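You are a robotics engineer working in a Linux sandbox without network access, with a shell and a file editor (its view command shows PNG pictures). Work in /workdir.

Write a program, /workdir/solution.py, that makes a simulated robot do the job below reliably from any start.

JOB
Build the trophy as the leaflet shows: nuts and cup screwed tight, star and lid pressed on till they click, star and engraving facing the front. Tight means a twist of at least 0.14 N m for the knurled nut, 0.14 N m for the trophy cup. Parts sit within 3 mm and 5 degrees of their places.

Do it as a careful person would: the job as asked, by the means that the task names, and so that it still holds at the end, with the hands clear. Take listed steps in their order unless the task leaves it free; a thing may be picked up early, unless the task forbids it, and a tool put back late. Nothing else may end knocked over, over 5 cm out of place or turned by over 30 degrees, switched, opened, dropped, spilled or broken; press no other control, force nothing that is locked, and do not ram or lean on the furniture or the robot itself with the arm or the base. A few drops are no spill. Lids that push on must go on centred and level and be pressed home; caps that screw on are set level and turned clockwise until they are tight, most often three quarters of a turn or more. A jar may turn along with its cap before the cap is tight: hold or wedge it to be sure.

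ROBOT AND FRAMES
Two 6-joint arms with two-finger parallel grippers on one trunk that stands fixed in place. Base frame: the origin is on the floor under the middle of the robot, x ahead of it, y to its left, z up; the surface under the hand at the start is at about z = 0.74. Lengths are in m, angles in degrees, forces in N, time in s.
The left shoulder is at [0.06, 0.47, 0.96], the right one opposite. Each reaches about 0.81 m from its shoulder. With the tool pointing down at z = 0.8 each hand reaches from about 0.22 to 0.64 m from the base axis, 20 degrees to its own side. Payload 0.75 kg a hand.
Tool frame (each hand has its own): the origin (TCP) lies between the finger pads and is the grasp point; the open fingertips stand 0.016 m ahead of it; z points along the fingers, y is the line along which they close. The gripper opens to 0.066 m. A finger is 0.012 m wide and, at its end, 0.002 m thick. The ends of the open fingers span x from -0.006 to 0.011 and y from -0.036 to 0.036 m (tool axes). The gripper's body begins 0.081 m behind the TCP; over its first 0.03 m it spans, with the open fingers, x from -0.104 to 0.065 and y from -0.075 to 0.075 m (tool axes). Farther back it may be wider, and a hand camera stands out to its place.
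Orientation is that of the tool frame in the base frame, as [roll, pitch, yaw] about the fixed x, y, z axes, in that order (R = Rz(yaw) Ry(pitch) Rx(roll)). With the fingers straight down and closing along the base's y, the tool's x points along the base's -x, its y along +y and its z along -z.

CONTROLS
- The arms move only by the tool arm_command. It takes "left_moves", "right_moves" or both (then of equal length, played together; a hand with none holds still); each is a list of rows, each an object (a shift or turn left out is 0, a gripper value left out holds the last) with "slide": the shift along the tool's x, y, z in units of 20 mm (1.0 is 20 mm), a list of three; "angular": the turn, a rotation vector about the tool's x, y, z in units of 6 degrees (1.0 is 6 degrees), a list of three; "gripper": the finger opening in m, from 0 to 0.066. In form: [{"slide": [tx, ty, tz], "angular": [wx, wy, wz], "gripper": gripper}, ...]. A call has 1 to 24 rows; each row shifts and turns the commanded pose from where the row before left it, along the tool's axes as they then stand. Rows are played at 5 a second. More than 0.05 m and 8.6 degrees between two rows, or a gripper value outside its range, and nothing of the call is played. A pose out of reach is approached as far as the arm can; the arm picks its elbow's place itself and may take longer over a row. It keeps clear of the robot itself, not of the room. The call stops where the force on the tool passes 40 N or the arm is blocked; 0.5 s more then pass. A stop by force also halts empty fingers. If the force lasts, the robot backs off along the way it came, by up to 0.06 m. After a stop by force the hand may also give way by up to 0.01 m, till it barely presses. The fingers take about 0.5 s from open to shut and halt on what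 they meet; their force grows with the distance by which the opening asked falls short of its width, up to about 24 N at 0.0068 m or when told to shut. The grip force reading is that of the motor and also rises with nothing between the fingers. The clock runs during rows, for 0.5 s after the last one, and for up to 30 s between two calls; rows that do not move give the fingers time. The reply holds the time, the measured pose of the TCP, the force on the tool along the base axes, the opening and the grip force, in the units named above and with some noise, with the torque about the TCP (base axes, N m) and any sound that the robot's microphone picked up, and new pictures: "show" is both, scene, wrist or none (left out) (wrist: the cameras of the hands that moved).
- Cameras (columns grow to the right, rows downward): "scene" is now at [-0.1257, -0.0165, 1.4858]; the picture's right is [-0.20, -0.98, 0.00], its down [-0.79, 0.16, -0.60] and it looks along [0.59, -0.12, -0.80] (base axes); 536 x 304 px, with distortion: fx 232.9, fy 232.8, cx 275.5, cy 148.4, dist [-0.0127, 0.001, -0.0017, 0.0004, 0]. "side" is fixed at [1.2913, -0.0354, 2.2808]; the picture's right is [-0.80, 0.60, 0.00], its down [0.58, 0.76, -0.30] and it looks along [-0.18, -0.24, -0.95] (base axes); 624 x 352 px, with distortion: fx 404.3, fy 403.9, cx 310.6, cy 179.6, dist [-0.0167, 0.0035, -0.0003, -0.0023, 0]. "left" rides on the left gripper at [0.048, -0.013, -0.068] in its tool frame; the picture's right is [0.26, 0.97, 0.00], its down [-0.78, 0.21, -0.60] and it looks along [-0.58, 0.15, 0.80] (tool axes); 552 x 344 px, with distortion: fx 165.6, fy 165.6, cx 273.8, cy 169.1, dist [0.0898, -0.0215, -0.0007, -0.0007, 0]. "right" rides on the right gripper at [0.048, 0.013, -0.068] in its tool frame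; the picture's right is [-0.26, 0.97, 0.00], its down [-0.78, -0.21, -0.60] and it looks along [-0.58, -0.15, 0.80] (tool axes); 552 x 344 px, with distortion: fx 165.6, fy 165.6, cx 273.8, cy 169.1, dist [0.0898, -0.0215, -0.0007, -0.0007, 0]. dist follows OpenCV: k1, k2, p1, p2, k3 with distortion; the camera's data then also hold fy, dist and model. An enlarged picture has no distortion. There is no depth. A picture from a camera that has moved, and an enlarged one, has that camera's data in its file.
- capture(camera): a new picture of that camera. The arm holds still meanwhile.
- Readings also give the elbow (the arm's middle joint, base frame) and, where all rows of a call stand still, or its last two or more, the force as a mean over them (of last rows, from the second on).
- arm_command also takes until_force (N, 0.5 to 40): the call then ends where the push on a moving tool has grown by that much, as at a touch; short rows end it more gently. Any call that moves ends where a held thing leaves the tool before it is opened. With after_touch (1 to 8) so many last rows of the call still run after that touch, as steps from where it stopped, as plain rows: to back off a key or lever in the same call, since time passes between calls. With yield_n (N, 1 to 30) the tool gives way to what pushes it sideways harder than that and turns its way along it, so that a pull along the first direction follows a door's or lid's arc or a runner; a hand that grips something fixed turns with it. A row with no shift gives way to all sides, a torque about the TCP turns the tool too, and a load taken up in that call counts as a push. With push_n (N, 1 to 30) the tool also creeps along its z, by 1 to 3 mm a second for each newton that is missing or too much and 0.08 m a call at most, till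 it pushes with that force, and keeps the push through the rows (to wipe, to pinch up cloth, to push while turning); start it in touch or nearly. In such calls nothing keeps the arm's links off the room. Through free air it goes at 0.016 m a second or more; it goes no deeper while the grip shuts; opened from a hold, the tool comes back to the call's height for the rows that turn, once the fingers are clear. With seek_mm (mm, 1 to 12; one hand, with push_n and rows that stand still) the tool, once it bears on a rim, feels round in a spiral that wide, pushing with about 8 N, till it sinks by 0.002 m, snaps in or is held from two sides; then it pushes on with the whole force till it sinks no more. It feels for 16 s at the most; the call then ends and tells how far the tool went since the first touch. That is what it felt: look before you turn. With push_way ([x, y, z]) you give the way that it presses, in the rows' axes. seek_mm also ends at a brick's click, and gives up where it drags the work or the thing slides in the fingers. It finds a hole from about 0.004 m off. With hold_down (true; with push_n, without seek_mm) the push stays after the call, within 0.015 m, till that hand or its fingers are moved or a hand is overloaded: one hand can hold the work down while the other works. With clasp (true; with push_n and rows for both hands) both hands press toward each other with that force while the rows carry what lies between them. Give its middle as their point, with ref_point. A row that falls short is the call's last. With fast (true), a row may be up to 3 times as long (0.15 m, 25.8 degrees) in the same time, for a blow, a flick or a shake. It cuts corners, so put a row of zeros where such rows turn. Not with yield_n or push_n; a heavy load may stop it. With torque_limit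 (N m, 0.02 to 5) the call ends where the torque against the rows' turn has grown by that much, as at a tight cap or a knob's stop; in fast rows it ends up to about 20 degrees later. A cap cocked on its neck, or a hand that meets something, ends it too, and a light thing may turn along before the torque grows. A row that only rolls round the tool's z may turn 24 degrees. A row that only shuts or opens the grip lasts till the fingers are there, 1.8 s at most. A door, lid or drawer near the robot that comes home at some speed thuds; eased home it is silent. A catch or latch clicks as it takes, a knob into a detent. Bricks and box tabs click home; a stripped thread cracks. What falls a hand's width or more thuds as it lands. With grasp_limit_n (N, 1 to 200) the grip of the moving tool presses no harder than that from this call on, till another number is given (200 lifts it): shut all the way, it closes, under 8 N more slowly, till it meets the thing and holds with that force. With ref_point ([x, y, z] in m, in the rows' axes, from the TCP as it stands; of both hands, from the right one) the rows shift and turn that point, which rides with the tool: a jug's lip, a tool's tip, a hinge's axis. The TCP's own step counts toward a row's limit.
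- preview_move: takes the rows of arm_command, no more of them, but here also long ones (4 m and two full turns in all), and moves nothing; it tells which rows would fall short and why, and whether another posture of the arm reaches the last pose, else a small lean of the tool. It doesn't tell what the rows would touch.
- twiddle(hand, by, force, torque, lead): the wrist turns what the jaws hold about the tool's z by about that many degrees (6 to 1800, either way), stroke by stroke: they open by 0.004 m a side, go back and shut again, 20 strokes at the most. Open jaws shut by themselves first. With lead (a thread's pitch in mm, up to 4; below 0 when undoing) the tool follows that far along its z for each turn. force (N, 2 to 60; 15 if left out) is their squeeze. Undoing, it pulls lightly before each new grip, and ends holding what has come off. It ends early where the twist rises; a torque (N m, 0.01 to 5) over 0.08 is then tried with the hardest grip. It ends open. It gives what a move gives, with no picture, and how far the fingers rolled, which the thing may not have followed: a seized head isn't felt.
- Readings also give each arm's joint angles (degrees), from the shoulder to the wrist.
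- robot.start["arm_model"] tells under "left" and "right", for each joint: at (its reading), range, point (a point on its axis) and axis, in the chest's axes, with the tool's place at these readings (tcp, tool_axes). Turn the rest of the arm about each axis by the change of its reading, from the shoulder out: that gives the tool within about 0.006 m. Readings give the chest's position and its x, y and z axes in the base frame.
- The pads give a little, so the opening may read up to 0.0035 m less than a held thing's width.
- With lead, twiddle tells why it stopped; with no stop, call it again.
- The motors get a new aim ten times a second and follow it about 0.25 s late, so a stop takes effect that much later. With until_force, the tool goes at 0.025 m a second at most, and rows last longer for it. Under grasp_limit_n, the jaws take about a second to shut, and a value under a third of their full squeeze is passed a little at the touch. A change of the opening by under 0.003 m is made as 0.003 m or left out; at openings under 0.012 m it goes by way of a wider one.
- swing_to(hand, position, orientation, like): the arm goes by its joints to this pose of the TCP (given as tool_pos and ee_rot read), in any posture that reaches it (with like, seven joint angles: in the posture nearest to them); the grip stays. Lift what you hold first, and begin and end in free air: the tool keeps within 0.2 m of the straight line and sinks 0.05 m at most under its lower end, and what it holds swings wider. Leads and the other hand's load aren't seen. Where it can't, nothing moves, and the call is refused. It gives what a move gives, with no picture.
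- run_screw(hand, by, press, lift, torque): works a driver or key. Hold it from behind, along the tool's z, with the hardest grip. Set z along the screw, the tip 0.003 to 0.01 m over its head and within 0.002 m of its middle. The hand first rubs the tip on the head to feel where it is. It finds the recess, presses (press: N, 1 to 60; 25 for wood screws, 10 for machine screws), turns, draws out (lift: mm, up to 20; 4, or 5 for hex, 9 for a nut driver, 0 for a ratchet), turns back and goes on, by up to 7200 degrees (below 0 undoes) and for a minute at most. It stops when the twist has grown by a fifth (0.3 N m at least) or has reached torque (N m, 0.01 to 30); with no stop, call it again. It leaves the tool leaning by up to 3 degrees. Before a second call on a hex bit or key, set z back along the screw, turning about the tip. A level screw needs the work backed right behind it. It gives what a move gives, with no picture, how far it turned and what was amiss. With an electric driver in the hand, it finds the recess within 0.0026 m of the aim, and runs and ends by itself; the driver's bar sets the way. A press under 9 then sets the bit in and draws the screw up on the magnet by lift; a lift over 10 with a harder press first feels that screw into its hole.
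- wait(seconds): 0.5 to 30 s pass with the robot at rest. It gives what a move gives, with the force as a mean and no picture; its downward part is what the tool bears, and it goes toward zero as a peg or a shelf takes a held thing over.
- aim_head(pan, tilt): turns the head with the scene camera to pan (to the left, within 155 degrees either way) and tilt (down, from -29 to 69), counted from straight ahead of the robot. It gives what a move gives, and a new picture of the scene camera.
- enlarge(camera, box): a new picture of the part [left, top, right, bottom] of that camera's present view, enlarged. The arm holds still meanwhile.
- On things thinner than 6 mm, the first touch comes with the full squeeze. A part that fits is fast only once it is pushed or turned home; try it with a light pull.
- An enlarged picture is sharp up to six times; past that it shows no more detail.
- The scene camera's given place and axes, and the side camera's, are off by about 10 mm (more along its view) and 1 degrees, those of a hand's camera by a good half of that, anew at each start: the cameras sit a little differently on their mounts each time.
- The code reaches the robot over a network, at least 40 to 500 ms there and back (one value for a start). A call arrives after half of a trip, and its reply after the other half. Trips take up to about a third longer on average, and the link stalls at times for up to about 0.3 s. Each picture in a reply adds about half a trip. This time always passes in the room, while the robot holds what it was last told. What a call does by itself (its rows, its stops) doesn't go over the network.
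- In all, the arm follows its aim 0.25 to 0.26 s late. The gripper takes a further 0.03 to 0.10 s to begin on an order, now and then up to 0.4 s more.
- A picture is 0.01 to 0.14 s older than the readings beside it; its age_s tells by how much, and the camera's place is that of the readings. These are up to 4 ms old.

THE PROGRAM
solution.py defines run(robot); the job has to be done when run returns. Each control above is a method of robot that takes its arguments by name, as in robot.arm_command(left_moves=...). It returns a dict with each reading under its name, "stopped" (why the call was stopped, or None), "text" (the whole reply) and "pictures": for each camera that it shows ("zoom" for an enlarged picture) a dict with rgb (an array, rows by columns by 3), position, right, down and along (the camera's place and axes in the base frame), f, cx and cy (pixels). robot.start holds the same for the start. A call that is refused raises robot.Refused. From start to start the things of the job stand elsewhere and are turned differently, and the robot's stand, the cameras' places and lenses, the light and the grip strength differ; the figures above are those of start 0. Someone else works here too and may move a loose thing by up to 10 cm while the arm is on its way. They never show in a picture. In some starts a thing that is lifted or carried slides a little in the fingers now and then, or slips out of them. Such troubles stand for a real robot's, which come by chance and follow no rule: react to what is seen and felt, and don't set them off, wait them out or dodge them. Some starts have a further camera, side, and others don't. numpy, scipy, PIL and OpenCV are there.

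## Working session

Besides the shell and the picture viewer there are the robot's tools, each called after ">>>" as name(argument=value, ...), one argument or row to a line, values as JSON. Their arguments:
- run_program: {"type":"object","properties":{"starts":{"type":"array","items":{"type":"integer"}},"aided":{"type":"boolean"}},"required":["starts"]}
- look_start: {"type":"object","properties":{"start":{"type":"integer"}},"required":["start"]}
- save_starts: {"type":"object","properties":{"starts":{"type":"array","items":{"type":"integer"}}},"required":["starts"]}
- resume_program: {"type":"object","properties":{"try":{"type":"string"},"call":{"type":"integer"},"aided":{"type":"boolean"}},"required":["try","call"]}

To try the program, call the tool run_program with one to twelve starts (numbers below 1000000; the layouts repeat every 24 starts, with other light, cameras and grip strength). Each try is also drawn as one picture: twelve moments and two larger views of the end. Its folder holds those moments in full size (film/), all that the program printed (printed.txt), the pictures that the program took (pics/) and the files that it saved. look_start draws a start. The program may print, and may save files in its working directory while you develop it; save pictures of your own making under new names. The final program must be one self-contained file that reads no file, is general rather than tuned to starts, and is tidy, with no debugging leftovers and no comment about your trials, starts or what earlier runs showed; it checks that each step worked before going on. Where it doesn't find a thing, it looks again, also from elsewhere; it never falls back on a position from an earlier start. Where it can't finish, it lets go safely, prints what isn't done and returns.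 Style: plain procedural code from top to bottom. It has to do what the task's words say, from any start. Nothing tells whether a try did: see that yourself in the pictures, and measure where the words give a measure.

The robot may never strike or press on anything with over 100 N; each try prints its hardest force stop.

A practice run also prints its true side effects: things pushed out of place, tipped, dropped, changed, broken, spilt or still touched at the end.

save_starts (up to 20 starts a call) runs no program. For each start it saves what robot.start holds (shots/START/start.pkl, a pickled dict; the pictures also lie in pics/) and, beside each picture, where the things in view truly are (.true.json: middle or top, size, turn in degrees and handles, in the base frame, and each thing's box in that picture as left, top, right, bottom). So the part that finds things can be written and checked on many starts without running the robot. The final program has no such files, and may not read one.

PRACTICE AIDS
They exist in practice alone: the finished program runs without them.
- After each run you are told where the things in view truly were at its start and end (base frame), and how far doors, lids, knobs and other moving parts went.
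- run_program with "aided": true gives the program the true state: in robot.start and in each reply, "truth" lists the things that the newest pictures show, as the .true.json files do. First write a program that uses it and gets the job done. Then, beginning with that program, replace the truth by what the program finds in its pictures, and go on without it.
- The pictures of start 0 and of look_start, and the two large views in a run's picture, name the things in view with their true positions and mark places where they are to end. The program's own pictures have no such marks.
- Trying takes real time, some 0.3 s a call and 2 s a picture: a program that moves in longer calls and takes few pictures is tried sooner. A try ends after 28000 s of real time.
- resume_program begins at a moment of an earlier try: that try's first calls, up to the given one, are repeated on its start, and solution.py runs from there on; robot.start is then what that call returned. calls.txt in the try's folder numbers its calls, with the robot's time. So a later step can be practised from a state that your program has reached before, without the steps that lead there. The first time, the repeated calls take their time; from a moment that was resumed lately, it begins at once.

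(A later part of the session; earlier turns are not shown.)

```bash
cd /workdir; ls runs | tail -5; wc runs/026_start9/printed.txt; cat dev/xlib.py; cat dev/x8.py
```

```text
022_start9
023_start9
024_start9
025_start9
026_start9
  518  9114 49071 runs/026_start9/printed.txt
def true_of(name):
    return [(t['centre'],t['yaw'],t['tilt']) for t in (DEV['truth'] or []) if name.split()[-1] in t['name'] and name.split()[0] in t['name']]
def bring(job,name):
    for n in range(5):
        goals=[g for g in job['goals'] if g['name']==name and not g['done']]
        m=plan_move(job,[p for p in job['parts'] if p['name']==name and p['state']=='loose'],goals)
        if not pick(job,m): say('pick failed'); survey(job); continue
        say('in hand',d6(m['part']['in hand'],inverse(m['grip'])))
        if m['goal']: return m
        set_down(job,m['arm'],m['rest']@m['turn'])
def do(job,name):
    m=bring(job,name); arm,goal=m['arm'],m['goal']; save(job,name+'_lifted',m)
    seat=thread_on(job,arm,goal,m['turn']); save(job,name+'_entered',(m,seat))
    if seat is None: raise Exception('not entered')
    if goal['finish']=='screw': return m,seat
    (press if goal['finish']=='press' else lower)(job,arm,seat)
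    let_go(job,arm,goal_pose(goal)@m['turn'],'placed')
    v=look(job,arm,[corners_of(m['part'],.03)])
    f=fit_solid(v,SOLIDS[name],m['part']['T'],spread(1.5*MM,1.5*DEG),bodies_of(job,m['part']))
    say('TRUE',true_of(name),'base',true_of('base'))
    goal['done']=True; save(job,name)
def screw_test(job,m,seat,nmax=40):
    arm,goal,part=m['arm'],m['goal'],m['part']; name=part['name']
    def tr(): say('TRUE',[t for t in true_of(name) if t[0][2]>.85],true_of('base'))
    def peek(): snapshot(job,arm,corners_of(part,.02)); tr()
    def height():
        v=look_at_trophy(job,arm,corners_of(part,.02)); T=fit_solid(v,SOLIDS[name],part['T'],spread(1.5*MM,.3*DEG),bodies_of(job,part))['T']
        h=(T-goal_pose(goal))[2,3]; part['T']=shifted(goal_pose(goal),h*UP); tr(); return h
    for F in (3,4): bear_down(job,arm,seat,F)
    twist(job,arm,goal_pose(goal)[:3,3],50*DEG,3)
    let_go(job,arm,shifted(goal_pose(goal),((tool_now(arm)@part['in hand'])-goal_pose(goal))[2,3]*UP),'placed'); height()
    s=plan_stroke(job,part); arm=s['arm']; say(arm['hand'],describe(arm,part['T']@s['grip']),s['angle']/DEG,s['cost'])
    go_to(job,arm,backed(part['T']@s['grip']),wider(s['width'])); h=height(); go_in(job,arm,part['T']@s['grip']); n=0
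    while h>.5*MM and n<nmax:
        for k in range(1 if n<3 else int(np.clip(h/MM*2*np.pi/s['angle']-1,1,5))): quick_stroke(job,arm,part['T']@s['grip'],part['T'][:3,3],s['angle'],s['width']); n+=1
        h0,h=h,height()
        if n>5 and h<1.5*MM and h0-h<.05*MM: break
    save(job,name+'_down',(m,s))
    for n in range(5):
        tool=part['T']@s['grip']; settle(job,arm,tool,PAD,tolerance(1.2,1.3,2),3); set_grip(job,arm,s['width']-5.5*MM); t0=tool_now(arm)
        ok=twist(job,arm,part['T'][:3,3],s['angle']-25*DEG,1,torque_limit=.15); say('turned',d6(tool_now(arm),t0)); peek()
        if not ok: break
        set_grip(job,arm,wider(s['width'])); glide(job,arm,tool)
    set_grip(job,arm,0)
    for k in range(6):
        twist(job,arm,part['T'][:3,3],4*DEG,1); say('turned',d6(tool_now(arm),t0)); peek()
    follow(job,arm,[arm['q']],free=False); set_grip(job,arm,wider(s['width'])); glide(job,arm,backed(tool_now(arm))); height(); goal['done']=True; save(job,name)
@guarded
def run(robot):
    job,(m,seat)=resume(robot,'/workdir/runs/022_start9/state_0229_nut_entered.pkl')
    screw_test(job,m,seat)
    for name in ('riser','short column','collar'): do(job,name)
    m,seat=do(job,'cup'); screw_test(job,m,seat)
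    do(job,'lid')
```

```bash
cd /workdir; cut -c1-220 runs/026_start9/printed.txt | head -150
```

```text
 230   438    14   steer calls 1 t8 at [ 0.9 -0.1 -0.2 -0.2  0.5  0.2] w [-10.8   -7.1    4.7    0.26  -0.52  -0.13]
 230   438    14   bear_down calls 1 t8 F3 at [ 0.9 -0.1  6.  -0.2  0.5  0.2] w [-10.8   -7.1    4.7    0.26  -0.52  -0.13]
 231   439    22   steer calls 1 t8 at [ 1.   0.  -0.2 -0.1  0.5  0.1] w [-3.3  -2.2   9.6   0.27 -0.43 -0.18]
 231   439    22   bear_down calls 1 t8 F4 at [ 1.   0.   5.8 -0.1  0.5  0.1] w [-3.3  -2.2   9.6   0.27 -0.43 -0.18]
 232   442    40   twist calls 1 t18 True w [-10.9  -13.2    3.     0.29  -0.15   0.23]
 234   444    53   set_grip calls 1 t6 36.6 -> 37.1
 235   447    55   glide calls 1 t2 left [-0.2 -0.2  0.1 -0.1  0.  -0.3]
 236   447    57    reg sh0.98 n109 su3 corr [-0.7 -0.1  0.4 -0.1 -0.1 -0.1] sd [0.28 0.3  0.34] tries 100 t0.0
 236   447    57   look_at_trophy calls 1 t2 base [-145.25   -0.03   -0.3 ] yaw -0.2
 236   447    57    fit height nut sh0.91 n143 su1 moved [ 0.   0.5  1.   0.  -0.1 -0. ] at [-131.3  -55.6  132.8] tilt 0.1 t0.0
 236   447    57 TRUE [([0.574, -0.021, 0.891], -168.0, 0)] [([0.56, 0.035, 0.821], -90.0, 0)]
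 236   447    59 right az89 ln49 q[29,61,33,49,66,-73] 90.0 5.766885413367035
 237   455    66   travel calls 1 t7 right True left [-0.3  1.4  0.5  0.  -0.1  0.3]
 238   455    67    reg sh0.94 n141 su3 corr [-0.4 -0.2 -0.5  0.1  0.   0.2] sd [0.32 0.19 0.23] tries 100 t0.0
 238   455    67   look_at_trophy calls 1 t1 base [-144.86   -0.07   -0.3 ] yaw -0.3
 238   455    67    fit height nut sh0.93 n144 su1 moved [ 0.8  1.3 -1.1 -0.1 -0.  -0. ] at [-130.3  -54.9  131.7] tilt 0.1 t0.0
 238   455    67 TRUE [([0.574, -0.021, 0.891], -168.0, 0)] [([0.56, 0.035, 0.821], -90.0, 0)]
 239   457    70   glide calls 1 t2 left [ 0.5 -0.1  0.6  0.1 -0.2 -0.4]
 239   457    70   settle calls 0 t0 True left [ 0.6 -0.   0.7  0.1 -0.2 -0.4]
 240   460    72   glide calls 1 t2 left [ 0.5 -0.4 -1.4  0.   0.1  0. ]
 241   461    74   steer calls 1 t2 at [0.2 0.6 0.2 0.6 0.3 0.1] w [-7.2  -2.8   0.9   0.   -0.27 -0.29]
 241   461    74   settle calls 1 t2 True left [0.2 0.6 0.2 0.6 0.3 0.1]
 242   466    94   quick_stroke calls 1 t20 True [ 0.  -0.8 -1.8 -0.2  0.2 -0.3]
 243   466    95    reg sh0.96 n104 su1 corr [-0.1 -0.3  0.2  0.   0.   0.1] sd [0.3  0.21 0.24] tries 100 t0.0
 243   466    95   look_at_trophy calls 1 t1 base [-144.89   -0.32   -0.3 ] yaw -0.2
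 243   466    95    fit height nut sh0.93 n144 su1 moved [0.8 1.2 0.3 0.1 0.1 0. ] at [-130.3  -55.2  132. ] tilt 0.1 t0.0
 243   466    95 TRUE [([0.574, -0.021, 0.891], 112.0, 0)] [([0.56, 0.035, 0.821], -90.0, 0)]
 244   472   116   quick_stroke calls 1 t21 True [ 0.1 -0.5 -0.  -0.2  0.1 -0.1]
 245   472   117    reg sh0.96 n104 su0 corr [-0.  -0.1  0.2  0.  -0.  -0. ] sd [0.29 0.19 0.24] tries 100 t0.0
 245   472   117   look_at_trophy calls 1 t1 base [-144.85   -0.57   -0.3 ] yaw -0.2
 245   472   117    fit height nut sh0.96 n144 su1 moved [ 0.7  1.3 -0.2  0.1 -0.   0. ] at [-130.3  -55.3  131.9] tilt 0.1 t0.0
 245   472   117 TRUE [([0.574, -0.021, 0.89], 44.0, 0)] [([0.56, 0.035, 0.821], -90.0, 0)]
 246   477   136   quick_stroke calls 1 t19 True [-0.5 -0.3  0.4  0.3 -0.   0.1]
 247   477   137    reg sh0.96 n105 su0 corr [-0.1 -0.1  0.  -0.   0.  -0. ] sd [0.29 0.2  0.24] tries 100 t0.0
 247   477   137   look_at_trophy calls 1 t1 base [-144.8    -0.61   -0.3 ] yaw -0.2
 247   477   137    fit height nut sh0.97 n144 su1 moved [ 0.6  1.1 -0.1  0.1  0.1  0. ] at [-130.3  -55.5  131.7] tilt 0.1 t0.0
 247   477   137 TRUE [([0.574, -0.021, 0.89], -28.0, 0)] [([0.56, 0.035, 0.821], -90.0, 0)]
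 248   482   158   quick_stroke calls 1 t20 True [-1.   0.  -2.3 -0.   0.4 -0.3]
 249   488   177   quick_stroke calls 1 t19 True [-2.5 -1.  -5.2 -0.4  0.7  0. ]
 250   493   196   quick_stroke calls 1 t19 True [-1.6 -1.  -5.1 -0.4  0.8  0.1]
 251   498   209   quick_stroke calls 1 t14 True [-1.5 -0.6 -2.5 -0.2  0.4  0. ]
 252   503   232   quick_stroke calls 1 t23 True [-2.3 -1.3 -3.  -0.2  0.5 -0.2]
 253   503   234    reg sh0.97 n105 su0 corr [ 0.  -0.   0.1  0.  -0.  -0. ] sd [0.28 0.18 0.23] tries 100 t0.0
 253   503   234   look_at_trophy calls 1 t1 base [-144.91   -0.99   -0.3 ] yaw -0.6
 253   503   234    fit height nut sh0.92 n144 su2 moved [ 1.2  1.3 -1.2  0.1  0.1 -0. ] at [-130.3  -55.8  130.6] tilt 0.1 t0.0
 253   503   234 TRUE [([0.574, -0.022, 0.889], -66.0, 0)] [([0.56, 0.034, 0.821], -90.0, 0)]
 254   508   255   quick_stroke calls 1 t21 True [-2.2 -0.4 -4.8 -0.4  0.7 -0. ]
 255   513   277   quick_stroke calls 1 t21 True [-1.4 -1.4 -4.  -0.4  0.7 -0.1]
 256   518   291   quick_stroke calls 1 t14 True [-0.8 -1.  -2.7 -0.1  0.6 -0.1]
 257   523   313   quick_stroke calls 1 t22 True [-1.9 -0.5 -2.6 -0.2  0.5 -0.1]
 258   528   336   quick_stroke calls 1 t23 True [-2.1 -1.5 -4.6 -0.5  0.5  0. ]
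 259   528   337    reg sh0.98 n108 su0 corr [-0.1  0.1 -0.1 -0.   0.  -0. ] sd [0.28 0.18 0.23] tries 100 t0.0
 259   528   337   look_at_trophy calls 1 t1 base [-144.81   -1.14   -0.3 ] yaw -0.8
 259   528   337    fit height nut sh0.89 n143 su1 moved [ 1.2  0.7 -0.8  0.1 -0.  -0. ] at [-130.3  -56.6  129.8] tilt 0.1 t0.0
 259   528   338 TRUE [([0.574, -0.022, 0.888], -62.0, 0)] [([0.56, 0.034, 0.821], -90.0, 0)]
 260   533   362   quick_stroke calls 1 t25 True [-1.9 -1.2 -5.1 -0.2  0.7  0.1]
 261   538   386   quick_stroke calls 1 t24 True [-2.2 -0.9 -4.1 -0.3  0.6  0.2]
 262   544   410   quick_stroke calls 1 t25 True [-0.6 -0.1 -3.4 -0.2  0.7 -0. ]
 263   549   428   quick_stroke calls 1 t17 True [-0.2 -0.2 -0.8  0.1  0.2  0. ]
 264   554   452   quick_stroke calls 1 t24 True [-1.7  1.5 -1.  -0.   0.1 -0.1]
 265   554   453    reg sh0.96 n103 su0 corr [-0.  -0.   0.1  0.   0.   0. ] sd [0.29 0.2  0.23] tries 100 t0.0
 265   554   453   look_at_trophy calls 1 t1 base [-144.95   -1.67   -0.3 ] yaw -0.7
 265   554   453    fit height nut sh0.93 n143 su2 moved [ 1.2  1.1 -1.1  0.1 -0.  -0. ] at [-130.4  -56.7  128.7] tilt 0.1 t0.0
 265   554   453 TRUE [([0.574, -0.022, 0.887], -73.0, 0)] [([0.56, 0.034, 0.821], -90.0, 0)]
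 266   559   472   quick_stroke calls 1 t19 True [-0.4 -1.  -0.7  0.2  0.3 -0.2]
 267   564   493   quick_stroke calls 1 t21 True [-0.9 -1.  -3.1 -0.2  0.3  0.1]
 268   570   516   quick_stroke calls 1 t23 True [-1.2 -0.5 -3.1 -0.2  0.4 -0. ]
 269   575   536   quick_stroke calls 1 t20 True [-1.1 -1.2 -3.2 -0.2  0.3  0. ]
 270   579   562   quick_stroke calls 1 t26 True [-1.4 -0.1 -4.2 -0.3  0.6 -0.1]
 271   579   565    reg sh0.96 n108 su0 corr [-0.  -0.1 -0.1 -0.  -0.  -0. ] sd [0.28 0.18 0.23] tries 100 t0.0
 271   579   565   look_at_trophy calls 1 t3 base [-144.76   -1.63   -0.3 ] yaw -0.9
 271   579   565    fit height nut sh0.91 n144 su2 moved [ 1.2  1.2 -1.   0.1  0.  -0. ] at [-130.4  -56.6  127.7] tilt 0.1 t0.0
 271   579   565 TRUE [([0.574, -0.023, 0.886], -61.0, 0)] [([0.56, 0.033, 0.821], -90.0, 0)]
 272   585   595   quick_stroke calls 1 t29 True [-0.9 -0.3 -1.8 -0.3  0.2  0.1]
 273   590   619   quick_stroke calls 1 t24 True [-1.  -0.6 -1.4 -0.2  0.2  0.1]
 274   595   644   quick_stroke calls 1 t25 True [ 0.5  0.2 -2.6 -0.1  0.6 -0.2]
 275   600   666   quick_stroke calls 1 t22 True [-0.8 -0.9 -1.  -0.1  0.   0.2]
 276   605   690   quick_stroke calls 1 t24 True [-0.4 -1.  -0.1  0.  -0.2 -0.1]
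 277   605   691    reg sh0.97 n106 su0 corr [ 0.1 -0.   0.1  0.  -0.   0. ] sd [0.28 0.18 0.23] tries 100 t0.0
 277   605   692   look_at_trophy calls 1 t1 base [-144.73   -1.94   -0.3 ] yaw -1.0
 277   605   692    fit height nut sh0.95 n144 su1 moved [ 1.2  0.6 -1.1  0.  -0.   0. ] at [-130.4  -57.6  126.6] tilt 0.0 t0.0
 277   605   692 TRUE [([0.574, -0.023, 0.885], -66.0, 0)] [([0.56, 0.033, 0.821], -90.0, 0)]
 278   611   720   quick_stroke calls 1 t28 True [-1.3 -0.3 -2.3 -0.2  0.4  0. ]
 279   616   753   quick_stroke calls 1 t33 True [-0.7 -0.1 -2.3 -0.1  0.1 -0.2]
 280   616   755    reg sh0.97 n108 su0 corr [-0.1  0.  -0.1 -0.   0.  -0. ] sd [0.28 0.18 0.22] tries 100 t0.0
 280   616   755   look_at_trophy calls 1 t3 base [-144.73   -2.04   -0.3 ] yaw -1.1
 280   616   755    fit height nut sh0.94 n144 su1 moved [ 1.3  0.6 -0.3  0.   0.  -0. ] at [-130.4  -57.7  126.4] tilt 0.0 t0.0
 280   616   755 TRUE [([0.574, -0.024, 0.885], 154.0, 0)] [([0.56, 0.033, 0.821], -91.0, 0)]
 281   621   790   quick_stroke calls 1 t34 True [-0.7 -1.4 -2.2 -0.1  0.4  0. ]
 282   621   792    reg sh0.97 n109 su0 corr [-0.1  0.1 -0.1 -0.  -0.  -0. ] sd [0.28 0.17 0.22] tries 100 t0.0
 282   621   792   look_at_trophy calls 1 t2 base [-144.77   -2.22   -0.3 ] yaw -1.1
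 282   621   792    fit height nut sh0.93 n144 su1 moved [ 1.3  0.9 -0.2 -0.   0.  -0. ] at [-130.5  -57.6  126.2] tilt 0.0 t0.0
 282   621   792 TRUE [([0.574, -0.024, 0.884], 81.0, 0)] [([0.56, 0.033, 0.821], -91.0, 0)]
 283   627   825   quick_stroke calls 1 t33 True [-1.7 -0.8 -2.2 -0.1  0.4  0.3]
 284   627   828    reg sh0.96 n110 su0 corr [-0.   0.   0.2  0.  -0.  -0. ] sd [0.28 0.17 0.23] tries 100 t0.0
 284   627   828   look_at_trophy calls 1 t3 base [-144.71   -1.6    -0.3 ] yaw -0.6
 284   627   828    fit height nut sh0.94 n143 su0 moved [ 0.7  0.2 -0.2  0.   0.1 -0. ] at [-130.6  -57.5  126. ] tilt 0.1 t0.0
 284   627   828 TRUE [([0.574, -0.024, 0.884], 53.0, 0)] [([0.56, 0.032, 0.821], -91.0, 0)]
 285   628   835   steer calls 1 t7 at [-0.  -0.8 -1.4  0.2 -0.1 -0.6] w [-2.   -1.    3.3  -0.19  0.2   0.31]
 286   630   836   steer calls 1 t1 at [-0.3  0.6  0.3  0.7 -0.4 -0.3] w [-5.8  -2.    0.3  -0.18  0.14  0.19]
 286   630   836   settle calls 2 t8 True left [-0.3  0.6  0.3  0.7 -0.4 -0.3]
 287   631   840   set_grip calls 1 t4 18.7 -> 22.3
 288   634   853 TEXT stopped in row 9 (right hand): the torque grew by the amount asked; the commanded pose is now the measured one
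 288   634   853 STOPPED stopped in row 9 (right hand): the torque grew by the amount asked; the commanded pose is now the measured one
 289   635   856   twist calls 2 t16 False w [-16.5   -9.5   -0.6    0.17  -0.41  -0.15]
 289   635   856 turned [ -2.8   2.7  -0.4   0.1  -0.  -40.8]
 290   635   858 TRUE [([0.574, -0.024, 0.884], 50.0, 0)] [([0.56, 0.032, 0.821], -90.0, 0)]
 291   636   862   set_grip calls 1 t4 0.0 -> 22.0
 292   637   866   twist calls 1 t4 True w [10.5   7.3   0.4  -0.14  0.52  0.29]
 292   637   866 turned [ -1.9   3.7  -0.9  -0.1  -0.3 -44.4]
 293   637   868 TRUE [([0.574, -0.024, 0.884], 49.0, 0)] [([0.56, 0.032, 0.821], -90.0, 0)]
 294   639   873   twist calls 1 t5 True w [-8.9  -8.8   6.   -0.12  0.36  0.23]
 294   639   873 turned [ -2.1   4.   -0.7  -0.1  -0.6 -48.3]
 295   639   875 TRUE [([0.574, -0.024, 0.884], 48.0, 0)] [([0.56, 0.032, 0.821], -90.0, 0)]
 296   640   880   twist calls 1 t5 True w [-17.1  -18.1    3.3    0.26  -0.16   0.31]
 296   640   880 turned [ -1.2   4.8  -0.7  -0.3  -0.9 -51.9]
 297   640   882 TRUE [([0.574, -0.024, 0.884], 47.0, 0)] [([0.56, 0.032, 0.821], -90.0, 0)]
 298   641   887   twist calls 1 t5 True w [-14.7  -15.8    4.7    0.42  -0.12   0.33]
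 298   641   887 turned [ -0.8   5.3  -0.6  -0.1  -1.3 -55.8]
 299   641   888 TRUE [([0.574, -0.024, 0.884], 47.0, 0)] [([0.56, 0.032, 0.821], -90.0, 0)]
 300   643   893   twist calls 1 t5 True w [-13.6  -16.6    4.1    0.32  -0.08   0.18]
 300   643   893 turned [  0.6   5.9  -0.8  -0.   -1.4 -60.2]
 301   643   895 TRUE [([0.574, -0.024, 0.884], 47.0, 0)] [([0.56, 0.032, 0.821], -90.0, 0)]
 302   644   900   twist calls 1 t4 True w [-14.3  -16.5    3.8    0.28  -0.08   0.19]
 302   644   900 turned [  1.7   6.2  -1.    0.4  -1.5 -64.2]
 303   644   901 TRUE [([0.574, -0.024, 0.884], 47.0, 0)] [([0.56, 0.032, 0.821], -90.0, 0)]
 305   647   911   set_grip calls 1 t6 36.2 -> 36.0
 306   650   914   glide calls 1 t3 left [ 3.5  0.9 -2.1  0.2 -0.1 -0.3]
 307   650   915    reg sh0.99 n81 su1 corr [ 0.2 -0.   0.2 -0.1  0.1 -0.1] sd [0.38 0.36 0.4 ] tries 100 t0.0
 307   650   915   look_at_trophy calls 1 t1 base [-146.2    -2.43   -0.3 ] yaw -0.6
 307   650   915    fit height nut sh0.90 n143 su3 moved [ 2.5  0.4 -0.4 -0.   0.   0. ] at [-130.2  -58.2  125.6] tilt 0.0 t0.0
 307   650   915 TRUE [([0.574, -0.024, 0.884], 47.0, 0)] [([0.56, 0.032, 0.821], -90.0, 0)]
 307   650   916   plan_move calls 0 t1 == riser right 3.8 h7 az-33 ln45 q[35,42,100,-68,46,125] -> az49 ln44 q[42,54,45,9,37,-11] 
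 308   656   922   travel calls 1 t6 right True left [ 0.6  0.3 -1.6 -0.   0.2  0.3]
 309   656   923    reg sh0.87 n45 su5 corr [ 0.4 -1.  -0.9  0.1  0.1 -0.1] sd [0.13 0.08 0.15] tries 100 t0.0
 309   656   923    fit locate riser sh0.97 n152 su1 moved [-0.3 -0.   0.1  0.3  0.5 -3.6] at [-175.7 -336.8    0. ] tilt 0.1 t0.0
 309   656   923    fit locate riser sh0.95 n152 su0 moved [ 0.2 -0.2 -0.1  0.   0.  -0. ] at [-175.6 -337.    -0.1] tilt 0.0 t0.0
 310   659   926   glide calls 1 t3 left [-0.1 -0.2  1.1 -0.1 -0.1 -0.1]
 310   659   926   settle calls 0 t0 True left [-0.1 -0.2  1.1 -0.1 -0.1 -0.1]
 311   661   928   glide calls 1 t2 left [ 0.7  0.6  0.1 -0.2 -0.1 -0.1]
 311   661   928   settle calls 0 t0 True left [ 0.7  0.6  0.1 -0.2 -0.1 -0.1]
 312   662   932   set_grip calls 1 t4 0.0 -> 34.8
 313   664   936   glide calls 1 t4 left [ 0.4 -0.3 -0.4 -0.1  0.1 -0.4]
 313   664   936 in hand [ 0.3  0.  -0.1 -0.1  0.2 -0. ]
 315   672   947   travel calls 2 t11 right True left [-1.   2.7  2.1  0.2 -0.4  0.1]
 317   672   950    reg sh0.90 n353 su2 corr [-0.9  0.1  0.1 -0.  -0.1  0. ] sd [0.11 0.1  0.16] tries 100 t0.1
 317   672   950    fit measure_held riser sh0.94 n136 su5 moved [ 0.   0.2  0.3 -0.5 -1.3 -0. ] at [-134.2    0.4  204.7] tilt 1.8 t0.0
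 317   672   950    fit measure_held riser sh0.94 n136 su0 moved [ 0.   0.2  0.3 -0.5 -1.4  0.1] at [-134.2    0.4  204.7] tilt 1.9 t0.1
 317   672   950    fit measure_held riser sh0.68 n137 su0 moved [ 0.   0.1  0.4  0.2 -0.3 -0. ] at [-134.3    0.4  204.8] tilt 0.9 t0.0
 317   672   950    fit aim_at deck sh0.90 n227 su0 moved [-0.1 -0.1 -0.   0.1 -0.1 -0.1] at [-132.1   -2.6  111.7] tilt 0.2 t0.0
```

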